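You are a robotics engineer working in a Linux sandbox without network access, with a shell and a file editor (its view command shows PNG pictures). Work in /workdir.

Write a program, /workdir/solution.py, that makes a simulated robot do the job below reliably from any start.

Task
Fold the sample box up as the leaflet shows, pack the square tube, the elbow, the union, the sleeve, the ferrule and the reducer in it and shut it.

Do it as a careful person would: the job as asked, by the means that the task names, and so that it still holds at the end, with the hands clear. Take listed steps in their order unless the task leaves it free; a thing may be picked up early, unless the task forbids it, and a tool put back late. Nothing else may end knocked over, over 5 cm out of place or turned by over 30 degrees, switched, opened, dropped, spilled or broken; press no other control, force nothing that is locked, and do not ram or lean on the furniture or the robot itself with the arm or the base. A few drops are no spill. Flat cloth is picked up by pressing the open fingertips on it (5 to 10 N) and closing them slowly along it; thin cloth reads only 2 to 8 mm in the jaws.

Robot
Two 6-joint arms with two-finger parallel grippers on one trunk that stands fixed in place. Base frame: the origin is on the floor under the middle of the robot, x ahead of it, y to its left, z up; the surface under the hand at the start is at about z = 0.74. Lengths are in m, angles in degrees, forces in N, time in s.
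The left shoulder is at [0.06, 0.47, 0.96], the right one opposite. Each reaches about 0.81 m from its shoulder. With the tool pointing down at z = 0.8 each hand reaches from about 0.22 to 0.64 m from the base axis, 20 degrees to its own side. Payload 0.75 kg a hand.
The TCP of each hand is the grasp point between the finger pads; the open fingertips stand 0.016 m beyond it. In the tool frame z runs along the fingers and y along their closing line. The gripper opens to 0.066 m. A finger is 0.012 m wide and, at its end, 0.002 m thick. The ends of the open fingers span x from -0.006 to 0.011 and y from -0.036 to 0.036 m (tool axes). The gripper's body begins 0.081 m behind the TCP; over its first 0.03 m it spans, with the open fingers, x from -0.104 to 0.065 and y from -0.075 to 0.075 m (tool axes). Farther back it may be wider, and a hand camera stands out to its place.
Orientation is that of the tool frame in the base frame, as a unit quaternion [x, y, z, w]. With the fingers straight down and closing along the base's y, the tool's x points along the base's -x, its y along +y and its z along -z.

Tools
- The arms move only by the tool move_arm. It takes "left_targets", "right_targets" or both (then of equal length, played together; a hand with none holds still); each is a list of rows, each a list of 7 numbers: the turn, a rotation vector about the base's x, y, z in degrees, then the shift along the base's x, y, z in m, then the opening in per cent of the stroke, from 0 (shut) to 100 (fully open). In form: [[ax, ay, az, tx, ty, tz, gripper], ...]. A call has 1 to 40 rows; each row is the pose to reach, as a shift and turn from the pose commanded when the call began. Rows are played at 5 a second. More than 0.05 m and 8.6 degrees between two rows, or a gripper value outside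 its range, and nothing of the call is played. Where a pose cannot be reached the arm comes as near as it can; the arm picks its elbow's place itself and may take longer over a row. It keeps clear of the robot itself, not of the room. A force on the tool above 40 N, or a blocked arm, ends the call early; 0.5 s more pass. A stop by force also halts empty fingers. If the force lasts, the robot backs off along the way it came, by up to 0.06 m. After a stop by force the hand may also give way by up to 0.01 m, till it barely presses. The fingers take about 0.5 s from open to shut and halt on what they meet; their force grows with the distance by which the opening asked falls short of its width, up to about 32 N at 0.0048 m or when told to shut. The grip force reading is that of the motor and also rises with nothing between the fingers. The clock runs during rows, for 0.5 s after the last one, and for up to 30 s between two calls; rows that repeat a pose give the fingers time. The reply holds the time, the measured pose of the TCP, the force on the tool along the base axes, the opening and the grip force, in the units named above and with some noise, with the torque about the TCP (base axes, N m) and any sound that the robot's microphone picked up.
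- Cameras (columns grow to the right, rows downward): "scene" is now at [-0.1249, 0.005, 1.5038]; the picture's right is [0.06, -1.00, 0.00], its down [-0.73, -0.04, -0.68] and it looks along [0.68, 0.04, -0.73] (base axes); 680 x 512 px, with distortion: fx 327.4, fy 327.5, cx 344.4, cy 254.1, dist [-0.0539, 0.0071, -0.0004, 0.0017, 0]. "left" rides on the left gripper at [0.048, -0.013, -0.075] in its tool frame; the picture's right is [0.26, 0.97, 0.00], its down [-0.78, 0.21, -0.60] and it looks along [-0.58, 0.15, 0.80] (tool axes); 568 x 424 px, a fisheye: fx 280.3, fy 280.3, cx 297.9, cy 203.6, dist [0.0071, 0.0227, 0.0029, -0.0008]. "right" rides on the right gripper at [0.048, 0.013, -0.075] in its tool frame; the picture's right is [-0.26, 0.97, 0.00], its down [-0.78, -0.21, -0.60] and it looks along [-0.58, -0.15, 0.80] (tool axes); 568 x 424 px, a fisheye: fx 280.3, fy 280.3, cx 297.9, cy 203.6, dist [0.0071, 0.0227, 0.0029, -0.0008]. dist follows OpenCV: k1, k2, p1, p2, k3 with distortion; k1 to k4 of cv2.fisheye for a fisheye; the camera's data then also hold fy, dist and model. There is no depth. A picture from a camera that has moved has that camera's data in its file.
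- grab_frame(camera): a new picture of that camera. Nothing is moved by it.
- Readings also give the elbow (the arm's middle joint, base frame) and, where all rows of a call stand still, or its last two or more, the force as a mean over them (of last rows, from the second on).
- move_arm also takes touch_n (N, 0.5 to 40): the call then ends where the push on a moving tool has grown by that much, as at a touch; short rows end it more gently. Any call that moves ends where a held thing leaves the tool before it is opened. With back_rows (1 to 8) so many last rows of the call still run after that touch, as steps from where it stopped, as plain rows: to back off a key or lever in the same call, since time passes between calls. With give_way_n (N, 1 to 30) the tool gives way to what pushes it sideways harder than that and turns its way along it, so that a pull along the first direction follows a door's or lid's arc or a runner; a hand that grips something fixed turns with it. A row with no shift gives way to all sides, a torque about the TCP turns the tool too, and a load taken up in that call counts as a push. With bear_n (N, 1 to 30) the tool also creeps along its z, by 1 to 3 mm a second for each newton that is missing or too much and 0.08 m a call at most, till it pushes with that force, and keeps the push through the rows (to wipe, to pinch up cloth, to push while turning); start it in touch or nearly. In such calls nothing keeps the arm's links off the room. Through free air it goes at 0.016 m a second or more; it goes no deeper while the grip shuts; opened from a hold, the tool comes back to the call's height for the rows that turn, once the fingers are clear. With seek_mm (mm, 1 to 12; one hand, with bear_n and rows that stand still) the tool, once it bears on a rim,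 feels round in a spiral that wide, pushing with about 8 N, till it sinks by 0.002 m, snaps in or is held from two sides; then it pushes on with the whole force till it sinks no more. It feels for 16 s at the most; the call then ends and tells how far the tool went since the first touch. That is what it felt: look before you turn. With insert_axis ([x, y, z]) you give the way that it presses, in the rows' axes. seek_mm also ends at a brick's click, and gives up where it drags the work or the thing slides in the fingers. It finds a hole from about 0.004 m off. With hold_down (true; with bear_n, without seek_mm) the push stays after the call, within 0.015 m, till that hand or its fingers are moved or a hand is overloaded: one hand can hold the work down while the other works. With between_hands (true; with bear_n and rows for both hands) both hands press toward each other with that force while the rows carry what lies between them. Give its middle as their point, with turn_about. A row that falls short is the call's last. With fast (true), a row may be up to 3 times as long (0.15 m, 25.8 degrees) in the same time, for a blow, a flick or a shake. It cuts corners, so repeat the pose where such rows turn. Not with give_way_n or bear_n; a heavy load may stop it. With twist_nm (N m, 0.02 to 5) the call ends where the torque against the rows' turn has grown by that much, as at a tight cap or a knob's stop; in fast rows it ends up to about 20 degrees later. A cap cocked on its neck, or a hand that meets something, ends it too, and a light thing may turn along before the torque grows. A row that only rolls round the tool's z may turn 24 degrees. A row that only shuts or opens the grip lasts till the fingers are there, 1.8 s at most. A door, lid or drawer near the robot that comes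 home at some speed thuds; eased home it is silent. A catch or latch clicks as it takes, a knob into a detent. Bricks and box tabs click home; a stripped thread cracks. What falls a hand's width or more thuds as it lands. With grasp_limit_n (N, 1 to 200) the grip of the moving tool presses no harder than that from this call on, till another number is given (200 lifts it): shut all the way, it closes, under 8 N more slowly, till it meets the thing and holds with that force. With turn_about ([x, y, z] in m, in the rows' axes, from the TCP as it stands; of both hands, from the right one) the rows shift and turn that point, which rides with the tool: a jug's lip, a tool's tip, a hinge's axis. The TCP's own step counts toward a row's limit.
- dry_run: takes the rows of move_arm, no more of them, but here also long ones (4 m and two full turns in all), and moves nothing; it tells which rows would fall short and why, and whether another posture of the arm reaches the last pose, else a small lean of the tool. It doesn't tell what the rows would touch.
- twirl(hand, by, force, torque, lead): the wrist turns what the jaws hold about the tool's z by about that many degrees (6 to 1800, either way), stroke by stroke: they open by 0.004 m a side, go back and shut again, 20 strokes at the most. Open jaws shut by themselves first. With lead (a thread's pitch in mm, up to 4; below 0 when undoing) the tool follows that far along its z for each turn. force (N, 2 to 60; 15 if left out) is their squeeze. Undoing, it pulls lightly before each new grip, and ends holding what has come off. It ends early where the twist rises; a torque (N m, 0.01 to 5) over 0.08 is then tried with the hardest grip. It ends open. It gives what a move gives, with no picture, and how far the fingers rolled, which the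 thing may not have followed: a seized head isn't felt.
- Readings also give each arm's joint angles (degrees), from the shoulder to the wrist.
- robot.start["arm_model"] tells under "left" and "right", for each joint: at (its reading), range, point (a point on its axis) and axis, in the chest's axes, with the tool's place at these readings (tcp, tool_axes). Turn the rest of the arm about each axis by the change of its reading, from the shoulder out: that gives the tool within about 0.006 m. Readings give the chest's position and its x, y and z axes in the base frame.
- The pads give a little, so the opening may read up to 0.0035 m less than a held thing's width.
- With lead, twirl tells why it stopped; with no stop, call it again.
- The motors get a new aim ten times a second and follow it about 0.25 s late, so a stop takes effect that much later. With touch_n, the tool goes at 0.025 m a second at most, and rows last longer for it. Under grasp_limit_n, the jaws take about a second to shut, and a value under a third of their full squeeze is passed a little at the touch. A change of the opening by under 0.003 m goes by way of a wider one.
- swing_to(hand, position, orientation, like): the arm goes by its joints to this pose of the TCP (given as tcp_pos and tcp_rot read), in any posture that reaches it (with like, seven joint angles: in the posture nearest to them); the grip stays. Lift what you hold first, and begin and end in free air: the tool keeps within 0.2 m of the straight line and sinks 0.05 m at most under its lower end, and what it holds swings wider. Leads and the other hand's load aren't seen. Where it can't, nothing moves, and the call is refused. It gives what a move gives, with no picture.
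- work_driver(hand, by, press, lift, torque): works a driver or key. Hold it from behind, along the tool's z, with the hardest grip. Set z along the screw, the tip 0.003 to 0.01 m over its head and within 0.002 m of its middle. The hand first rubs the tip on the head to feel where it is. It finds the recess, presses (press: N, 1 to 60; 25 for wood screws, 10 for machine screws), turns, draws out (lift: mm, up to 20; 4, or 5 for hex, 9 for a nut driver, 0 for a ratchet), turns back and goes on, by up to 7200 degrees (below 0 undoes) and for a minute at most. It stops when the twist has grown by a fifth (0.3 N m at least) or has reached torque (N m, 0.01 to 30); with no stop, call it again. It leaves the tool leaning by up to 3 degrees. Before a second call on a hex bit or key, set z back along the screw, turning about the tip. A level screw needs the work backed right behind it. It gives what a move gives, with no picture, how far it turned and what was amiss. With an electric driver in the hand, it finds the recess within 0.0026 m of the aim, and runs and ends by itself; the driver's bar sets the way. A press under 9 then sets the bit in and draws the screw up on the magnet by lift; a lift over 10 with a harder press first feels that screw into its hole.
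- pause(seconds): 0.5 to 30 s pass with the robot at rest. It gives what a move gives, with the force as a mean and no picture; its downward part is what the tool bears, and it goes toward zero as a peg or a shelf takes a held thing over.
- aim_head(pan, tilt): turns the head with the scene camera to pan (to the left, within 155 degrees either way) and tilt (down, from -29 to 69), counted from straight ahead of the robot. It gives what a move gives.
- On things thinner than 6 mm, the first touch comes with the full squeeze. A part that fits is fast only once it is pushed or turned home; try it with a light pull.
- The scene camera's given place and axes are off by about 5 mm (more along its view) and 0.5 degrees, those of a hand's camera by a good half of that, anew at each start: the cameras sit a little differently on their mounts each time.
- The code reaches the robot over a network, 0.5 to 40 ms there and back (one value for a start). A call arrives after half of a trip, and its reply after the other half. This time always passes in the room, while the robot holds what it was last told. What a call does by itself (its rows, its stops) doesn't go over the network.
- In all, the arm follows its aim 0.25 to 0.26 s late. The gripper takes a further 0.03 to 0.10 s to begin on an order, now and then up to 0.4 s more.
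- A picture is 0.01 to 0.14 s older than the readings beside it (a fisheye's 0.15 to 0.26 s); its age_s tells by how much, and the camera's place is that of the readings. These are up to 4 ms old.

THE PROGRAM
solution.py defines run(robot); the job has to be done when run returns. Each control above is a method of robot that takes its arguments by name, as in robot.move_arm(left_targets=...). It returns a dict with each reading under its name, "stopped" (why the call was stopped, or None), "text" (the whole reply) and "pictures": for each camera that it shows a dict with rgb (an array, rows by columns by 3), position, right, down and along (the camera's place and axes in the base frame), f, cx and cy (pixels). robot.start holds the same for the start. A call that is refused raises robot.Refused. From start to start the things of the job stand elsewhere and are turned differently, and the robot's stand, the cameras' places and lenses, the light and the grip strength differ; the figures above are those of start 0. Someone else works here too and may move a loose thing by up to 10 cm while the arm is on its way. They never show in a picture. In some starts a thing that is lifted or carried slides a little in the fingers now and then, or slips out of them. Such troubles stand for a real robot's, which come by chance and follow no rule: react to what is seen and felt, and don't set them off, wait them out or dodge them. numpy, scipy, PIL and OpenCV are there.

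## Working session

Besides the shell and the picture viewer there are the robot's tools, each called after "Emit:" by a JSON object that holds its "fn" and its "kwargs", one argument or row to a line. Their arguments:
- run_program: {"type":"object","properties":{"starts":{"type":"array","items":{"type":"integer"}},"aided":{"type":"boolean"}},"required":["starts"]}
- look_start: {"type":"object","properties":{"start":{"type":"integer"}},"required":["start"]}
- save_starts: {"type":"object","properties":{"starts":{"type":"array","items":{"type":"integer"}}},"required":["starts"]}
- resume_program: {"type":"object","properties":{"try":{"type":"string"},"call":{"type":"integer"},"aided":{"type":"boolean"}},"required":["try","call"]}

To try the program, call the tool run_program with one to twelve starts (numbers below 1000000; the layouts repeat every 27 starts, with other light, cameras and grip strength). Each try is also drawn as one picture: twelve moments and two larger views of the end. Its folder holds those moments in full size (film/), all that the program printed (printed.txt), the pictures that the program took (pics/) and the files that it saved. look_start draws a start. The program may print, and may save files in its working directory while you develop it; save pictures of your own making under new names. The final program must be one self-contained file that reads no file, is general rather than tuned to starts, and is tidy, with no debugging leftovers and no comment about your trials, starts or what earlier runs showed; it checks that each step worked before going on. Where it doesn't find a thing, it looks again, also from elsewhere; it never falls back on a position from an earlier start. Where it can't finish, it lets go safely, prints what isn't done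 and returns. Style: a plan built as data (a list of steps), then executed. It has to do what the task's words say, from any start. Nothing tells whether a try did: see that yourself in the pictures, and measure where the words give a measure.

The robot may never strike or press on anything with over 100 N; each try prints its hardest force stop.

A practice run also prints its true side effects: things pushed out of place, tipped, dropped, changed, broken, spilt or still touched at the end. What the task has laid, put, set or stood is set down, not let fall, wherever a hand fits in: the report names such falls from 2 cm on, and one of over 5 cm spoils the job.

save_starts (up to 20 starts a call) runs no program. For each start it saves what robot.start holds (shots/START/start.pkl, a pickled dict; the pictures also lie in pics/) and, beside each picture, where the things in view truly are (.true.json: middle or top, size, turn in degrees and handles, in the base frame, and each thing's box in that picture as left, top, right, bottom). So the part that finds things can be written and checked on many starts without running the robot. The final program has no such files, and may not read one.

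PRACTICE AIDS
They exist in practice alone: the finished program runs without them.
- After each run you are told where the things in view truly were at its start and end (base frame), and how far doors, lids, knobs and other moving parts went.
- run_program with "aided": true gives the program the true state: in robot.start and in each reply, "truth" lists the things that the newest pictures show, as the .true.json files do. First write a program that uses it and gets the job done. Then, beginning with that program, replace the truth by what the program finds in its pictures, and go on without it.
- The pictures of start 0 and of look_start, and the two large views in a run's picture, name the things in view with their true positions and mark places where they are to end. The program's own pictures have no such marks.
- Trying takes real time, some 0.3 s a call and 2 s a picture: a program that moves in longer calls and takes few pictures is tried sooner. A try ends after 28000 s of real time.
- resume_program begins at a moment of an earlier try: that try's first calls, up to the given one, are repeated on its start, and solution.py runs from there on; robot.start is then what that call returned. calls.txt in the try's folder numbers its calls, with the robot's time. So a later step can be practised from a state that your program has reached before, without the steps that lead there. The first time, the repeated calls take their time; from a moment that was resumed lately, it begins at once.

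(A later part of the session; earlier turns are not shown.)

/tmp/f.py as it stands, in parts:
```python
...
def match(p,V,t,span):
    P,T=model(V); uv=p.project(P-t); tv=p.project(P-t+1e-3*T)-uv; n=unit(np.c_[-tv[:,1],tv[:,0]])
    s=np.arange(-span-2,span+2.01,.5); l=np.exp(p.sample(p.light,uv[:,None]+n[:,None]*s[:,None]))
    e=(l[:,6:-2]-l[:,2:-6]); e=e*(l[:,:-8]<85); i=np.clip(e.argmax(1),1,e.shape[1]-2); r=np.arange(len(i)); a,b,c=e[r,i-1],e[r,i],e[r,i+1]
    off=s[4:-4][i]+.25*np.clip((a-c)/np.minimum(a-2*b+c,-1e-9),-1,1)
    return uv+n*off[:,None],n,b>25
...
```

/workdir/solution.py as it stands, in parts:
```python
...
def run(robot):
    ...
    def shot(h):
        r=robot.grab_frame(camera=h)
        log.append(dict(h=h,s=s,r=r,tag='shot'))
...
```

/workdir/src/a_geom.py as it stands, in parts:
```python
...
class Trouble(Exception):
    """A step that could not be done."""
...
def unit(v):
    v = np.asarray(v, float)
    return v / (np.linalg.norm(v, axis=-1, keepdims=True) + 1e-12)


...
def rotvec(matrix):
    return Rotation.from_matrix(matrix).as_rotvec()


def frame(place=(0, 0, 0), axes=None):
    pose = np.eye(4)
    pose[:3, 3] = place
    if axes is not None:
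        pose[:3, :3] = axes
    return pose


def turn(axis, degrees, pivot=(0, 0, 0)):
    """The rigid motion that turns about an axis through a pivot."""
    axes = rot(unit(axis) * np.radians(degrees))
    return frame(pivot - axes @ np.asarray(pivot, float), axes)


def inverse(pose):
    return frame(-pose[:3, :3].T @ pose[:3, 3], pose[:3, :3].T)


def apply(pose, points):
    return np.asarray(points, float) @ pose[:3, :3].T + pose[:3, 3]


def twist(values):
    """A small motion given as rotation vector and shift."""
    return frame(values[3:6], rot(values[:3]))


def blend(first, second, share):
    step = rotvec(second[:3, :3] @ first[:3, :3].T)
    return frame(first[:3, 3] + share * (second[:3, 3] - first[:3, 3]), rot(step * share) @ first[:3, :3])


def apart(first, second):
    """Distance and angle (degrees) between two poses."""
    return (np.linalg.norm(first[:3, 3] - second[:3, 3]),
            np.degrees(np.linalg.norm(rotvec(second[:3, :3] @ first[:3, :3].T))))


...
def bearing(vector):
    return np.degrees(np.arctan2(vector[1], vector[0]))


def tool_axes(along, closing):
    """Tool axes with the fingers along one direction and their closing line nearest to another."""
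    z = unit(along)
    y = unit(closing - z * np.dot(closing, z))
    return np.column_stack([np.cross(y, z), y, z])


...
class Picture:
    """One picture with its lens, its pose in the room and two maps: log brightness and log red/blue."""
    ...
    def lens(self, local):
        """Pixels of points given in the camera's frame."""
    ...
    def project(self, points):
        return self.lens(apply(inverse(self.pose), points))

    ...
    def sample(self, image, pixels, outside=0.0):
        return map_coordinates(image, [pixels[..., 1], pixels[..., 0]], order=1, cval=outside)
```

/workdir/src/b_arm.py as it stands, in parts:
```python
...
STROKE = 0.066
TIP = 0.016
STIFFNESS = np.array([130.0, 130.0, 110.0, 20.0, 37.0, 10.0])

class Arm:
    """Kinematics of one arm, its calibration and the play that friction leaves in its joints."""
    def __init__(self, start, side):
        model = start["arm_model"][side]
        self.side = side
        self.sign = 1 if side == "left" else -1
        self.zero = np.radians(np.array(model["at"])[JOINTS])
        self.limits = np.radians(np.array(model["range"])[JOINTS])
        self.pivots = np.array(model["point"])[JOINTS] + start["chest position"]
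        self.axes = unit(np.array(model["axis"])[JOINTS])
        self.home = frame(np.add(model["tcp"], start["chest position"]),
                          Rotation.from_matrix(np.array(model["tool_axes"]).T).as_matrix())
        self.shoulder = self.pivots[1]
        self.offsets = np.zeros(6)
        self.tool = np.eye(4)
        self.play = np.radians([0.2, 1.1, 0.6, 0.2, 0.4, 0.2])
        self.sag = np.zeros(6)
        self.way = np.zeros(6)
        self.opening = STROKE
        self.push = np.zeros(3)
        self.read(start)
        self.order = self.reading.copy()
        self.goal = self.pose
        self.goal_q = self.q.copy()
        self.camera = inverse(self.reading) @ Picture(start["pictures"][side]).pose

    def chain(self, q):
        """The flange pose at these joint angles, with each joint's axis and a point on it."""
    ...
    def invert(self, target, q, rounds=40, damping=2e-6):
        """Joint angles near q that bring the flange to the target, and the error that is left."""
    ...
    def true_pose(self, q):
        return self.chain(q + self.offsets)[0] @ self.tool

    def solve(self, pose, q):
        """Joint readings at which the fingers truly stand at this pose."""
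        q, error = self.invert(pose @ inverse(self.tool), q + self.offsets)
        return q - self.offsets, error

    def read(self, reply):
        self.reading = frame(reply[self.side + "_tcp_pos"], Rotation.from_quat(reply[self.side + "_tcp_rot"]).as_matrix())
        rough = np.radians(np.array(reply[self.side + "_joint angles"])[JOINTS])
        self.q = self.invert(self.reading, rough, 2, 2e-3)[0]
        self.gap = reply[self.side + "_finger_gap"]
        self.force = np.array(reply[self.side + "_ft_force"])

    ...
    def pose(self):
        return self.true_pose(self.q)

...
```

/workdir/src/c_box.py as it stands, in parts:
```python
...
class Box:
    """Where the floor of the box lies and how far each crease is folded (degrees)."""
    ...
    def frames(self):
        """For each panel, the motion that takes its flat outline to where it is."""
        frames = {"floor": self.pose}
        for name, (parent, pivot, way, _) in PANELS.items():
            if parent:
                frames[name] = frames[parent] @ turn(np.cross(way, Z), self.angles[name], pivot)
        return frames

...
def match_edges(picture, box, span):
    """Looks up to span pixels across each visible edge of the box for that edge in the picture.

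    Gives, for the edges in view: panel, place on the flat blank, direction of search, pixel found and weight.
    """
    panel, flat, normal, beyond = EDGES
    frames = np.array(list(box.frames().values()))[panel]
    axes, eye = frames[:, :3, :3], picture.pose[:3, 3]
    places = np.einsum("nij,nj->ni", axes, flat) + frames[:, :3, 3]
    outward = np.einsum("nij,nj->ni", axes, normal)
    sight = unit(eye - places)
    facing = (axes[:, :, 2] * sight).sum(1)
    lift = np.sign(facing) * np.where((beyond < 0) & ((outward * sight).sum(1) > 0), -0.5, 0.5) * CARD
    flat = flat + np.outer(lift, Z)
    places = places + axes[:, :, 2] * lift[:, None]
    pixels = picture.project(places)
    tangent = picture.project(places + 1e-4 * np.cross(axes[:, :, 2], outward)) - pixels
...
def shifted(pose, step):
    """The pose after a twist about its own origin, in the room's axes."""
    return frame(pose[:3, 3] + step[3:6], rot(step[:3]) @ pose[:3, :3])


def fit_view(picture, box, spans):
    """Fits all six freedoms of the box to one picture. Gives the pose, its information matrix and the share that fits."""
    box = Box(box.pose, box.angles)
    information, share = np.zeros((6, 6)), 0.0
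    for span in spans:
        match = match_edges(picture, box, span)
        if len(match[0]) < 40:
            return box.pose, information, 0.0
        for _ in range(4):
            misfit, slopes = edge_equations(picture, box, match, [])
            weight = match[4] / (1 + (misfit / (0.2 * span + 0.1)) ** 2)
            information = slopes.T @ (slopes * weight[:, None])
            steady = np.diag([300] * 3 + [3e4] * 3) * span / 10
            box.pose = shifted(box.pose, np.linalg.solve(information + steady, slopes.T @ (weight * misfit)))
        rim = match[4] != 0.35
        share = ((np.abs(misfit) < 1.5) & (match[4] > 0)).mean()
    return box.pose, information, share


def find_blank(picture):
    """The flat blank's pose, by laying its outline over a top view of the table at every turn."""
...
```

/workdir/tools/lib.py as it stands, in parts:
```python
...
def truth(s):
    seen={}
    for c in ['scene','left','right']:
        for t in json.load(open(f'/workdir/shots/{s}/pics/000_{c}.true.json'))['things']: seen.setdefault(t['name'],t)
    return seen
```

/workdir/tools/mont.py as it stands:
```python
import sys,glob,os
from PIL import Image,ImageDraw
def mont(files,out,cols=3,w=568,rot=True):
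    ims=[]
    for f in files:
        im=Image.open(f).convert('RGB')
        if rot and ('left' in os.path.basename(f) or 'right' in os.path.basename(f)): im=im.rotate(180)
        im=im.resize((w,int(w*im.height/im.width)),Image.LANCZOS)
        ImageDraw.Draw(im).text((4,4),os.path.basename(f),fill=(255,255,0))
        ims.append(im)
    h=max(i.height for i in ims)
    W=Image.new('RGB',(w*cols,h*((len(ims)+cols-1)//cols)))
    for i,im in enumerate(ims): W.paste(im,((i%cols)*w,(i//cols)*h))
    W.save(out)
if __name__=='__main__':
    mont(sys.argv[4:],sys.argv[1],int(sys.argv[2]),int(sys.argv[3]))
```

```bash
cd /workdir; python3 - <<'E'
s=open('src/b_arm.py').read()
s=s.replace('''TIP = 0.016
''','''TIP = np.array([0.003, 0.0, 0.0168])
MOUNTS = {"left": frame((0.0482, -0.0127, -0.0748), rot((-0.5439, -0.4181, 1.2644))),
          "right": frame((0.0482, 0.0128, -0.0742), rot((-0.4481, -0.5825, 1.7594)))}
FINGER = np.array([(0.008, 0.0, 0.0168), (-0.0019, 0.0, 0.0169), (-0.0273, 0.0069, -0.055), (0.0165, 0.0199, -0.025),
                   (0.008, 0.0024, 0.0168), (-0.0019, 0.002, 0.0169), (-0.013, 0.02, -0.025), (-0.028, 0.026, -0.055),
                   (0.028, 0.0069, -0.042), (0.028, 0.026, -0.042), (0.028, 0.0069, -0.055), (0.028, 0.026, -0.06),
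                   (-0.02, 0.008, -0.081), (0.02, 0.008, -0.081), (-0.02, 0.03, -0.081), (0.02, 0.03, -0.081)])
''')
s=s.replace('''        self.tool = np.eye(4)
''','''        self.mount = MOUNTS[side]
''').replace(''' @ self.tool
''','''
''').replace('pose @ inverse(self.tool), q + self.offsets','pose, q + self.offsets')
s=s.replace('''        self.goal = self.pose
        self.goal_q = self.q.copy()
        self.camera = inverse(self.reading) @ Picture(start["pictures"][side]).pose
''','''        self.goal = self.pose
''')
s+='''
    def postures(self, pose):
        """The sets of joint readings that reach a pose, elbow up."""
        wrist = pose[:3, 3] - 0.2 * pose[:3, 2] - self.shoulder
        swing = -self.sign * np.arctan2(wrist[1], wrist[0])
        first = self.solve(pose, self.q)
        found = [first[0]] if first[1] < 3e-4 else []
        for roll, pitch, spin in ((0, 1, 0), (0, 1, 2.2), (0, 1, -2.2), (1.5, 1, -1.5), (-1.5, 1, 1.5), (0, -0.5, 1), (0, -0.5, -1)):
            if found:
                break
            q, error = self.solve(pose, np.array([swing, 0.5, 1.5, roll, pitch, spin]))
            found += [q] * bool(error < 3e-4)
        for q in found[:1]:
            flipped = q + self.offsets
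            flipped[3:] = flipped[3] + np.pi, -flipped[4], flipped[5] + np.pi
            flipped[[3, 5]] = (flipped[[3, 5]] + np.pi) % (2 * np.pi) - np.pi
            other, error = self.solve(pose, flipped - self.offsets)
            found += [other] * bool(error < 3e-4)
        return found


def finger_points(gap):
    """The corners of both fingers in the tool's frame."""
    return np.array([(FINGER + (0, gap / 2, 0)) * (1, side, 1) for side in (-1, 1)])


def hand_at(point, axes, finger=0, gap=0.0):
    """The tool pose that puts the tip of one finger (-1 or 1; 0 for the middle) on a point."""
    return frame(np.asarray(point) - axes @ (TIP + Y * finger * gap / 2), axes)


def fit_mount(pictures, side):
    """Where the hand's camera sits on the tool, from the outline of the open fingertips."""
    light = np.exp(np.percentile([picture.light for picture in pictures], 75, axis=0))
    places, ways = [], []
    for sign, corners in zip((-1, 1), finger_points(STROKE)):
        for first, second, count, sense in ((4, 3, 14, -1), (0, 1, 6, 1), (1, 2, 18, 1)):
            for share in np.linspace(0.12, 0.8, count):
                places.append(corners[first] + share * (corners[second] - corners[first]))
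                ways.append((corners[second] - corners[first]) * sign * sense)
    places, ways = np.array(places), np.array(ways)

    def pixels(shift, points):
        return pictures[0].lens(apply(inverse(MOUNTS[side]), points - shift))

    shift = np.zeros(3)
    for span in (32, 24, 16, 10, 6, 3):
        spots = pixels(shift, places)
        across = unit((pixels(shift, places + 1e-3 * ways) - spots) @ [[0, 1], [-1, 0]])
        steps = np.arange(-span - 2, span + 2.01, 0.25)
        profile = pictures[0].sample(light, spots[:, None] + across[:, None] * steps[:, None])
        rise = (profile[:, 12:-4] - profile[:, 4:-12]) * (profile[:, :-16] < 0.7 * profile[:, 16:])
        found = spots + across * steps[8:-8][rise.argmax(1)][:, None]
        clear = rise.max(1) > 15
        shift = least_squares(lambda s: np.r_[((pixels(s, places) - found) * across).sum(1) * clear, s / 0.01],
                              shift, x_scale=0.001, loss="cauchy", f_scale=span / 5).x
    return frame(shift) @ MOUNTS[side]
'''
open('src/b_arm.py','w').write(s)
s=open('src/c_box.py').read()
s=s.replace("        rim = match[4] != 0.35\n","")
open('src/c_box.py','w').write(s)
E
cat > src/d_rig.py <<'E'


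# ---------------------------------------------------------------- the robot

class Way:
    """A way point of one hand: tool pose, finger gap (None keeps it) and the force that it is to press with."""

    def __init__(self, pose, gap=None, push=(0, 0, 0)):
        self.pose, self.gap, self.push = pose, gap, np.array(push, float)


class Rig:
    """Moves the calibrated arms and takes pictures."""

    def __init__(self, robot):
        self.robot = robot
        self.arms = {side: Arm(robot.start, side) for side in ("left", "right")}
        self.scene_error = np.eye(4)
        self.heard = []

    def note(self, reply):
        for arm in self.arms.values():
            arm.read(reply)
        self.heard += [line for line in reply["text"].splitlines() if "sound" in line.lower() or "heard" in line.lower()]
        return reply

    def look(self, camera):
        picture = Picture(self.robot.grab_frame(camera=camera)["pictures"][camera])
        dark = picture.light < np.percentile(picture.light, 90) - 0.95
        dark &= picture.warmth < np.median(picture.warmth[dark]) + 0.3
        if camera == "scene":
            picture.pose = self.scene_error @ picture.pose
        else:
            arm = self.arms[camera]
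            picture.pose, picture.q = arm.pose @ arm.mount, arm.q
        picture.hidden = cv2.dilate(cv2.morphologyEx(dark.astype(np.float32), cv2.MORPH_OPEN, np.ones((4, 4))), np.ones((5, 5)))
        return picture

    def swing(self, arm, q):
        """A move by the joints, after which the commanded pose is known anew."""
        order = arm.chain(q)[0]
        arm.way = np.sign(q - arm.q)
        self.note(self.robot.swing_to(hand=arm.side, position=order[:3, 3].tolist(),
                                      orientation=Rotation.from_matrix(order[:3, :3]).as_quat().tolist(),
                                      like=np.degrees(np.insert(q, 2, 0)).tolist()))
        arm.order, arm.goal = order, arm.true_pose(q)

    def trace(self, arm, ways, speed):
        """Rows (joint readings, gap, push) along straight lines through the way points."""
        rows, q, last = [], arm.q, Way(arm.goal, arm.opening, arm.push)
        for way in ways:
            way = Way(way.pose, last.gap if way.gap is None else way.gap, way.push)
            distance, angle = apart(last.pose, way.pose)
            count = int(max(distance / (0.2 * speed), angle / min(6.0, 80 * speed), abs(way.gap - last.gap) / 0.025) + 0.999) or 1
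            for share in np.arange(1, count + 1) / count:
                q, error = arm.solve(blend(last.pose, way.pose, share), q)
                if error > 0.002:
                    raise Trouble(f"the {arm.side} hand cannot reach {way.pose[:3, 3].round(3)}")
                rows.append((q, last.gap + share * (way.gap - last.gap), last.push + share * (way.push - last.push)))
            last = way
        return rows

    def play(self, tracks, rest=1, **options):
        """Plays rows for one or both arms together; the shorter track waits at its end."""
        length = max(len(rows) for rows in tracks.values()) + rest
        orders = {}
        for arm, rows in tracks.items():
            rows = rows + rows[-1:] * (length - len(rows))
            poses = arm.orders([row[0] for row in rows], [row[2] for row in rows])
            orders[arm] = [(arm.order, arm.opening)] + [(pose, row[1]) for pose, row in zip(poses, rows)]
        steps = []
        for index in range(length):
            spans = [apart(rows[index][0], rows[index + 1][0]) for rows in orders.values()]
            count = int(max(max(distance / 0.048, angle / 8.3) for distance, angle in spans)) + 1
            steps += [{arm: (blend(rows[index][0], rows[index + 1][0], part / count), rows[index + 1][1])
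                       for arm, rows in orders.items()} for part in range(1, count + 1)]
        for begin in range(0, len(steps), 40):
            part = steps[begin:begin + 40]
            targets = {arm.side + "_targets": [
                [*np.degrees(rotvec(step[arm][0][:3, :3] @ arm.order[:3, :3].T)).tolist(),
                 *(step[arm][0][:3, 3] - arm.order[:3, 3]).tolist(), float(np.clip(step[arm][1] / STROKE, 0, 1) * 100)]
                for step in part] for arm in tracks}
            reply = self.note(self.robot.move_arm(**targets, **options))
            for arm in tracks:
                arm.order, arm.opening = part[-1][arm]
            if reply["stopped"]:
                for arm in tracks:
                    arm.order, arm.goal, arm.push = arm.reading.copy(), arm.pose, np.zeros(3)
                return reply
        for arm, rows in tracks.items():
            arm.goal, arm.push = arm.true_pose(rows[-1][0]), rows[-1][2]
        return reply

    def move(self, arm, ways, speed=0.06, **options):
        return self.play({arm: self.trace(arm, ways, speed)}, **options)

    def glide(self, arm, q, gap=None):
        """Rows that take the joints straight to a posture."""
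        gap = arm.opening if gap is None else gap
        count = int(max(np.abs(q - arm.q).max() / 0.16, apart(arm.pose, arm.true_pose(q))[0] / 0.03)) + 1
        return [(arm.q + (q - arm.q) * share, gap, np.zeros(3)) for share in np.arange(1, count + 1) / count]

    def posture(self, arm, pose):
        found = arm.postures(pose)
        if not found:
            raise Trouble(f"the {arm.side} hand cannot reach {pose[:3, 3].round(3)}")
        return min(found, key=lambda q: np.abs(q - arm.q)[3:].sum() + 0.5 * abs(q[3]))
E
cat > src/e_calib.py <<'E'


# ---------------------------------------------------------------- calibration

def leaning(yaw, lean, roll=0):
    """Tool axes: fingers down, then leant toward the heading yaw and rolled about themselves (degrees)."""
    return rot(Z * np.radians(yaw)) @ rot(Y * np.radians(180 - lean)) @ rot(Z * np.radians(roll))


def fit_arms(arms, pictures, pose):
    """Fits the arms' joint offsets, the cameras' mounts and the blank's pose to pictures of the flat blank."""
    mounts = {side: fit_mount(pictures[side], side) for side in arms}

    def unpack(values):
        blank = shifted(pose, np.r_[0, 0, values[24], values[25:27], 0])
        return blank, {side: (values[12 * i:12 * i + 6], mounts[side] @ twist(values[12 * i + 6:12 * i + 12]))
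                       for i, side in enumerate(arms)}

    def misfit(values, views):
        blank, models = unpack(values)
        rows = [values / np.array(([0.015, 0.012, 0.012, 0.05, 0.02, 0.08] + [0.005] * 3 + [0.0007] * 3) * 2 + [0.03, 0.02, 0.02])]
        for side, q, seen, root in views:
            expected = inverse(arms[side].chain(q + models[side][0])[0] @ models[side][1]) @ blank
            rows.append(root @ np.r_[rotvec(expected[:3, :3] @ seen[:3, :3].T), expected[:3, 3] - seen[:3, 3]])
        return np.concatenate(rows)

    values = np.zeros(27)
    for spans, rolls, least in (((45, 35, 25, 16, 10, 6, 3, 3), (0, -6, 6), 0.7), ((14, 9, 6, 3, 3), (0,), 0.7), ((6, 3, 2), (0,), 0.75)):
        blank, models = unpack(values)
        views = []
        for side, arm in arms.items():
            for picture in pictures[side]:
                for roll in rolls:
                    picture.pose = arm.chain(picture.q + models[side][0])[0] @ turn(Z, roll) @ models[side][1]
                    found, information, share = fit_view(picture, Box(blank), spans)
                    if share > least:
                        axes = np.kron(np.eye(2), picture.pose[:3, :3].T)
                        seen = inverse(picture.pose) @ found
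                        spread = axes @ np.linalg.inv(information + np.eye(6)) @ axes.T * 9 + np.diag([0.003] * 3 + [0.0008] * 3) ** 2
                        views.append((side, picture.q, seen, np.linalg.cholesky(np.linalg.inv(spread)).T))
                        break
        values = least_squares(misfit, values, args=(views,), x_scale=0.01, loss="soft_l1").x
    blank, models = unpack(values)
    for side, arm in arms.items():
        arm.offsets, arm.mount = models[side]
        arm.goal = arm.pose
    return blank, {side: sum(view[0] == side for view in views) for side in arms}
E
cat > tools/dev.py <<'E'

# ---- development helpers
import pickle, os, sys, time
from PIL import Image, ImageDraw
np.set_printoptions(precision=1, suppress=True, linewidth=200)
class Spy:
    def __init__(s, robot):
        s.r = robot; s.start = robot.start; s.Refused = robot.Refused; s.n = 0; s.truth = {}; s.log = []; s.pics = []; s.t = 0
    def __getattr__(s, name):
        if name.startswith('__'): raise AttributeError(name)
        def call(**k):
            s.n += 1
            r = getattr(s.r, name)(**k)
            s.t = r.get('time', s.t)
            for t in r.get('truth', []) or []: s.truth[t['name'].replace('sample box ', '')] = dict(t, call=s.n)
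            known = ('time','left_','right_','chest','head pan','left joints allow','right joints allow')
            extra = [l for l in r['text'].splitlines() if not l.startswith(known)] if name != 'grab_frame' else []
            if extra or r['stopped']: print(f'  [{s.n} {name} t={s.t}]', r['stopped'], extra)
            s.log.append((s.n, name, k, {a: b for a, b in r.items() if a not in ('pictures', 'text')}))
            return r
        return call
    def tr(s):
        b = s.truth.get('sample box', {})
        return f"box {b.get('centre')} {b.get('yaw')} t{b.get('tilt')} " + ' '.join(f"{n}={t['now']:.0f}" for n, t in sorted(s.truth.items()) if 'now' in t and t['call'] >= s.n - 3 and abs(t['now']) > .5)
def save(name, obj, spy):
    rig = obj if isinstance(obj, Rig) else obj.rig
    r = rig.robot; rig.robot = None
    def plain(o):
        if isinstance(o, np.ndarray): return o
        if type(o).__module__ == Rig.__module__ and not callable(o): return ('__obj__', type(o).__name__, {k: plain(v) for k, v in o.__dict__.items()})
        if isinstance(o, dict): return {k: plain(v) for k, v in o.items()}
        if isinstance(o, list): return [plain(v) for v in o]
        return o
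    pickle.dump((plain(obj), spy.n), open(f'{name}.pkl', 'wb')); rig.robot = r
    print(f'== saved {name} after call {spy.n} t={spy.t}')
def load(path, spy=None):
    def back(o):
        if isinstance(o, tuple) and len(o) == 3 and isinstance(o[0], str) and o[0] == '__obj__':
            x = object.__new__(globals()[o[1]]); x.__dict__.update({k: back(v) for k, v in o[2].items()}); return x
        if isinstance(o, dict): return {k: back(v) for k, v in o.items()}
        if isinstance(o, list): return [back(v) for v in o]
        return o
    o, n = pickle.load(open(path, 'rb')); o = back(o)
    (o if isinstance(o, Rig) else o.rig).robot = spy
    if spy: spy.n = n
    return o
def overlay(pic, box, name, crop=None, scale=2):
    im = Image.fromarray(pic.rgb).resize((pic.rgb.shape[1] * scale, pic.rgb.shape[0] * scale), Image.BICUBIC); d = ImageDraw.Draw(im)
    if box is not None:
        m = match_edges(pic, box, 2); fr = np.array(list(box.frames().values()))[m[0]]
        for u, v in (pic.project(np.einsum('nij,nj->ni', fr[:, :3, :3], m[1]) + fr[:, :3, 3]) + .5) * scale - .5: d.ellipse([u - .7, v - .7, u + .7, v + .7], fill=(0, 255, 255))
    if pic.fisheye: im = im.rotate(180)
    elif box is not None:
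        u, v = pic.project(apply(box.pose, [0, .04, .03])) * scale; im = im.crop((u - 150 * scale, v - 112 * scale, u + 150 * scale, v + 112 * scale))
    im.save(name)
E
cat > tools/build.py <<'E'
import glob,sys
s=''.join(open(f).read() for f in sorted(glob.glob('/workdir/src/[a-y]_*.py')))
if len(sys.argv)>1:
    s+=open('/workdir/tools/dev.py').read()+open(sys.argv[1]).read()
else: s+=open('/workdir/src/z_run.py').read()
open('/workdir/solution.py','w').write(s); compile(s,'solution.py','exec')
E
mkdir -p exp; cat > exp/e1.py <<'E'
def run(robot):
    spy=Spy(robot); rig=Rig(spy); A=rig.arms; t0=time.process_time()
    for a in A.values():
        rig.swing(a,rig.posture(a,frame((0.33,0.33*a.sign,1.0),leaning(0,0))))
        print('swing err',np.degrees(a.q-a.invert(a.order,a.q)[0]),a.way)
    rig.note(spy.aim_head(pan=0,tilt=55))
    sc=rig.look('scene'); T=find_blank(sc)
    pics={s:[] for s in A}; LOG=[]
    for x,y,z,yaw,lean,roll in [(0.30,0.19,0.93,0,0,0),(0.30,0.15,0.86,-45,5,0),(0.42,0.2,0.88,-90,10,0),(0.45,0.15,0.85,-70,25,30),(0.32,0.14,0.85,0,20,40),(0.27,0.2,0.85,-45,5,-10),(0.37,0.22,0.83,-70,20,0)]:
        rig.play({a:rig.glide(a,rig.posture(a,frame((x,y*a.sign+T[1,3]*.5,z),leaning(yaw*a.sign,lean,roll*a.sign)))) for a in A.values()},rest=2)
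        for s,a in A.items():
            pics[s].append(rig.look(s)); e=a.q-a.invert(a.order,a.q)[0]
            print(s[0],'way',a.way,'q-cmd',np.degrees(e).round(2).tolist(),'tip',(a.pose-a.goal)[:3,3]*1000)
    T,n=fit_arms(A,pics,T); print(n,T[:3,3]*1000,bearing(T[:3,0]),spy.tr(),time.process_time()-t0)
    for s,a in A.items(): print(s,np.degrees(a.offsets),(a.mount-MOUNTS[s])[:3,3]*1000)
    F,_,sh=fit_view(sc,Box(T),(6,4,3,2,2)); rig.scene_error=T@inverse(F); print(sh)
    rig.blank=T; save('cal',rig,spy)
    L,R=A['left'],A['right']
    pin=hand_at(apply(T,[0.03,0,0.001]),leaning(-60,25,0))
    out=T[:3,:3]@-X
    ax=tool_axes(-out*np.cos(.61)-Z*np.sin(.61),Z)
    def tip(x,z): p=apply(T,[-x,0,0]); p[2]=TABLE+z; return hand_at(p,ax,-1,STROKE)
    rig.play({L:rig.glide(L,rig.posture(L,frame(Z*.06)@pin),0),R:rig.glide(R,rig.posture(R,tip(.18,.06)))})
    rig.move(L,[Way(frame(Z*.005)@pin),Way(pin)]); print('pin',(L.pose-pin)[:3,3]*1000,L.force)
    for f in (2,4,6,8):
        rig.move(L,[Way(pin,push=-Z*f)]); print('pin',f,(L.pose-pin)[:3,3]*1000,L.force)
    def st(tag):
        p=apply(inverse(T),apply(R.pose,TIP-Y*R.gap/2)); rig.look('scene'); rig.look('right'); print(tag,'tip',p*1000,R.force,spy.tr())
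    rig.move(R,[Way(tip(.175,.006)),Way(tip(.17,.002),push=-Z*2)]); st('down')
    for x in (.16,.152,.145,.135):
        rig.move(R,[Way(tip(x,.002),push=-Z*2)],speed=.02); st(x)
    save('scoop',rig,spy)
    pickle.dump(spy.log,open('log.pkl','wb'))
E
python3 tools/build.py exp/e1.py
```

```text
(no output)
```

Emit:
{"fn": "run_program", "kwargs": {
  "starts": [0],
  "aided": true
}}

```text
start 0: the program ran to its end; ended at 50 s after 46 calls; force stops 5, the hardest at 45 N; side effects: sample box is still touched; sample sleeve is still touched; picture: runs/007_start0/film.png
truly, at the start (base frame, m): sample box middle [0.427, -0.007, 0.741], turned 45.0 degrees; square tube middle [0.364, 0.471, 0.75], turned 99.0 degrees; sample box inside top [0.426, -0.006, 0.742], turned 45.0 degrees; elbow middle [0.533, 0.265, 0.752], turned -130.0 degrees; union middle [0.372, 0.302, 0.755], turned 70.0 degrees; sleeve middle [0.295, -0.196, 0.75], turned 131.0 degrees; ferrule middle [0.484, -0.36, 0.751], turned -45.0 degrees; reducer middle [0.404, -0.33, 0.755], turned 157.0 degrees; sample box right back ear middle [0.446, 0.155, 0.741], turned to 0.0 degrees (shut 90.0, open 0.0); sample box right lid wing middle [0.367, 0.221, 0.741], turned to 0.0 degrees (shut 90.0, open 0.0); sample box back wall middle [0.355, 0.065, 0.741], turned to -0.0 degrees (shut 90.0, open 0.0); sample box lid middle [0.286, 0.134, 0.741], turned to -0.0 degrees (shut 90.0, open 0.0); sample box right side middle [0.518, 0.083, 0.741], turned to -0.0 degrees (shut 90.0, open 0.0); sample box left side middle [0.336, -0.098, 0.741], turned to 0.0 degrees (shut 90.0, open 0.0); sample box lid flap middle [0.219, 0.201, 0.741], turned to 0.0 degrees (shut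 90.0, open 0.0); sample box left front ear middle [0.408, -0.169, 0.741], turned to -0.0 degrees (shut 90.0, open 0.0)
truly, at the end (base frame, m): sample box middle [0.433, -0.015, 0.741], turned 45.0 degrees; square tube middle [0.364, 0.471, 0.75], turned 99.0 degrees; sample box inside top [0.432, -0.014, 0.742], turned 45.0 degrees; elbow middle [0.533, 0.265, 0.752], turned -130.0 degrees; union middle [0.372, 0.302, 0.755], turned 70.0 degrees; sleeve middle [0.298, -0.197, 0.75], turned 130.0 degrees; ferrule middle [0.484, -0.36, 0.751], turned -45.0 degrees; reducer middle [0.404, -0.33, 0.755], turned 157.0 degrees; sample box left side middle [0.342, -0.105, 0.741], turned to 0.1 degrees (shut 90.0, open 0.0); sample box back wall middle [0.361, 0.057, 0.741], turned to 0.0 degrees (shut 90.0, open 0.0); sample box right side middle [0.524, 0.076, 0.741], turned to 0.2 degrees (shut 90.0, open 0.0); sample box left back ear middle [0.271, -0.034, 0.741], turned to 0.1 degrees (shut 90.0, open 0.0); sample box left front ear middle [0.414, -0.177, 0.741], turned to -0.0 degrees (shut 90.0, open 0.0); sample box front wall middle [0.505, -0.087, 0.741], turned to 0.0 degrees (shut 90.0, open 0.0); sample box right back ear middle [0.452, 0.147, 0.741], turned to 0.2 degrees (shut 90.0, open 0.0); sample box wall top middle [0.526, -0.108, 0.741], turned to -0.0 degrees (shut 90.0, open 0.0)
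truly, parts that move: sample box right back ear turns from 90 (shut) to 0 (open) degrees: 0 at the start, 0 to 0.2 on the way, 0.2 at the end; sample box right lid wing turns from 90 (shut) to 0 (open) degrees: 0 at the start, 0 to 0 on the way, 0 at the end; sample box back wall turns from 90 (shut) to 0 (open) degrees: -0 at the start, -0 to 0.1 on the way, 0 at the end; sample box lid turns from 90 (shut) to 0 (open) degrees: -0 at the start, -0 to -0 on the way, -0 at the end; sample box right side turns from 90 (shut) to 0 (open) degrees: -0 at the start, -0 to 0.2 on the way, 0.2 at the end; sample box left side turns from 90 (shut) to 0 (open) degrees: 0 at the start, 0 to 0.1 on the way, 0.1 at the end; sample box lid flap turns from 90 (shut) to 0 (open) degrees: 0 at the start, 0 to 0 on the way, 0 at the end; sample box left front ear turns from 90 (shut) to 0 (open) degrees: -0 at the start, -0 to -0 on the way, -0 at the end
1.6]
pin 6 [ 1.  -2.8  3. ] [  9.7 -14.8  24.9]
pin 8 [ 0.9 -2.6  3. ] [ 15.7 -19.2  27.2]
  [32 move_arm t=44.7] stopped in row 7 (right hand): the force on the tool passed its limit at 45 N (the readings are from after the stop); the commanded pose is now the measured one ['stops so far: 1, the hardest at 45 N', 'stopped in row 7 (right hand): the force on the tool passed its limit at 45 N (the readings are from after the stop); the commanded pose is now the measured one']
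down tip [-178.    -0.7    0.8] [-1.   0.2  3.9] box [0.433, -0.015, 0.741] 45.0 t0 
  [35 move_arm t=46.0] stopped in row 4 (right hand): the force on the tool passed its limit at 43 N (the readings are from after the stop); the commanded pose is now the measured one ['stops so far: 2, the hardest at 45 N', 'stopped in row 4 (right hand): the force on the tool passed its limit at 43 N (the readings are from after the stop); the commanded pose is now the measured one']
0.16 tip [-175.6   -0.4    0.7] [-3.3 -4.3  3.5] box [0.433, -0.015, 0.741] 45.0 t0 
  [38 move_arm t=47.3] stopped in row 4 (right hand): the force on the tool passed its limit at 40 N (the readings are from after the stop); the commanded pose is now the measured one ['stops so far: 3, the hardest at 45 N', 'stopped in row 4 (right hand): the force on the tool passed its limit at 40 N (the readings are from after the stop); the commanded pose is now the measured one']
0.152 tip [-171.3    0.4    0.9] [-1.1 -0.5  3. ] box [0.433, -0.015, 0.741] 45.0 t0 
  [41 move_arm t=48.6] stopped in row 4 (right hand): the force on the tool passed its limit at 41 N (the readings are from after the stop); the commanded pose is now the measured one ['stops so far: 4, the hardest at 45 N', 'stopped in row 4 (right hand): the force on the tool passed its limit at 41 N (the readings are from after the stop); the commanded pose is now the measured one']
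0.145 tip [-167.2    1.3    0.7] [ 2.6  5.1 -0.7] box [0.433, -0.015, 0.741] 45.0 t0 
  [44 move_arm t=49.9] stopped in row 4 (right hand): the force on the tool passed its limit at 41 N (the readings are from after the stop); the commanded pose is now the measured one ['stops so far: 5, the hardest at 45 N', 'stopped in row 4 (right hand): the force on the tool passed its limit at 41 N (the readings are from after the stop); the commanded pose is now the measured one']
0.135 tip [-163.3    1.3    0.7] [-0.6 -0.1  4.3] box [0.433, -0.015, 0.741] 45.0 t0 
== saved scoop after call 46 t=49.9
```

```bash
cd /workdir; R=runs/007_start0; head -36 $R/printed.txt | cut -c1-220; python3 tools/mont.py /tmp/a.png 2 680 $(ls $R/pics/*.png | tail -2)
```

```text
swing err [ 0.3  1.7 -0.2 -0.1  0.1  0.4] [-1. -1.  1.  1. -1. -1.]
swing err [ 0.3  1.7 -0.2 -0.2  0.1  0.4] [-1. -1.  1.  1. -1. -1.]
l way [ 1.  1. -1.  1. -1.  1.] q-cmd [-0.02, -0.01, 0.96, -0.16, 0.17, -0.04] tip [-2.2  0.6 -8.8]
r way [ 1.  1. -1.  1. -1.  1.] q-cmd [-0.08, 0.04, 0.75, -0.04, 0.16, -0.27] tip [-1.4  0.3 -7.9]
l way [ 1.  1.  1. -1. -1. -1.] q-cmd [-0.11, 0.09, 0.02, 0.16, -0.0, -0.1] tip [ -3.3   3.6 -11.1]
r way [ 1.  1.  1. -1. -1. -1.] q-cmd [-0.07, 0.12, -0.03, -0.2, 0.3, 0.16] tip [ -3.3  -4.6 -10.8]
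l way [-1.  1. -1.  1.  1. -1.] q-cmd [0.15, 0.0, 1.19, -0.08, -0.46, 0.04] tip [ -4.    2.8 -11.5]
r way [-1.  1. -1.  1.  1. -1.] q-cmd [0.16, 0.06, 1.13, -0.07, -0.67, -0.05] tip [ -3.3  -2.1 -11.4]
l way [ 1.  1.  1.  1. -1. -1.] q-cmd [0.02, 0.28, -0.16, -0.13, 0.19, 0.24] tip [ -5.2   1.3 -14.3]
r way [ 1.  1.  1.  1. -1. -1.] q-cmd [-0.25, 0.15, 0.11, -0.26, 0.29, 0.21] tip [ -5.2  -4.2 -14.5]
l way [ 1. -1.  1. -1.  1.  1.] q-cmd [-0.17, 2.03, 0.15, -0.07, -0.47, 0.07] tip [ -2.9   5.7 -10. ]
r way [ 1. -1.  1. -1.  1.  1.] q-cmd [-0.22, 1.93, 0.16, 0.0, -0.52, -0.18] tip [-2.8 -5.6 -9.2]
l way [-1. -1.  1.  1. -1. -1.] q-cmd [0.25, 1.87, -0.16, -0.12, 0.09, 0.26] tip [-2.5  2.5 -6.4]
r way [-1. -1.  1.  1.  1. -1.] q-cmd [0.18, 1.95, -0.24, -0.09, -0.05, 0.17] tip [-3.5 -4.2 -6.5]
l way [-1.  1. -1.  1. -1. -1.] q-cmd [0.27, 0.09, 0.76, -0.79, 0.21, 0.89] tip [-2.7  2.6 -9.2]
r way [-1.  1. -1.  1. -1. -1.] q-cmd [0.02, 0.11, 0.47, -0.29, 0.53, 0.24] tip [-1.3 -2.2 -7.8]
{'left': 7, 'right': 7} [433.4  -7.7 740.8] 44.86703986474468 box [0.427, -0.007, 0.741] 45.0 t0  12.001561958
left [-0.8 -0.2 -0.1  2.2 -1.1 -1.2] [ 5.6 -1.1 -4.9]
right [-1.7 -0.1  0.   4.1 -0.7  0.9] [-0.7  0.4  3.2]
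0.8824404761904762
== saved cal after call 25 t=22.4
pin [ 0.3 -2.9  2.7] [-11.2  13.7  17.3]
pin 2 [ 1.1 -3.1  2.8] [ 5.7 -9.  21.1]
pin 4 [ 0.9 -3.1  3. ] [ 10.  -13.2  21.6]
pin 6 [ 1.  -2.8  3. ] [  9.7 -14.8  24.9]
pin 8 [ 0.9 -2.6  3. ] [ 15.7 -19.2  27.2]
  [32 move_arm t=44.7] stopped in row 7 (right hand): the force on the tool passed its limit at 45 N (the readings are from after the stop); the commanded pose is now the measured one ['stops so far: 1, the hardest at 45
down tip [-178.    -0.7    0.8] [-1.   0.2  3.9] box [0.433, -0.015, 0.741] 45.0 t0 
  [35 move_arm t=46.0] stopped in row 4 (right hand): the force on the tool passed its limit at 43 N (the readings are from after the stop); the commanded pose is now the measured one ['stops so far: 2, the hardest at 45
0.16 tip [-175.6   -0.4    0.7] [-3.3 -4.3  3.5] box [0.433, -0.015, 0.741] 45.0 t0 
  [38 move_arm t=47.3] stopped in row 4 (right hand): the force on the tool passed its limit at 40 N (the readings are from after the stop); the commanded pose is now the measured one ['stops so far: 3, the hardest at 45
0.152 tip [-171.3    0.4    0.9] [-1.1 -0.5  3. ] box [0.433, -0.015, 0.741] 45.0 t0 
  [41 move_arm t=48.6] stopped in row 4 (right hand): the force on the tool passed its limit at 41 N (the readings are from after the stop); the commanded pose is now the measured one ['stops so far: 4, the hardest at 45
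0.145 tip [-167.2    1.3    0.7] [ 2.6  5.1 -0.7] box [0.433, -0.015, 0.741] 45.0 t0 
  [44 move_arm t=49.9] stopped in row 4 (right hand): the force on the tool passed its limit at 41 N (the readings are from after the stop); the commanded pose is now the measured one ['stops so far: 5, the hardest at 45
0.135 tip [-163.3    1.3    0.7] [-0.6 -0.1  4.3] box [0.433, -0.015, 0.741] 45.0 t0 
```

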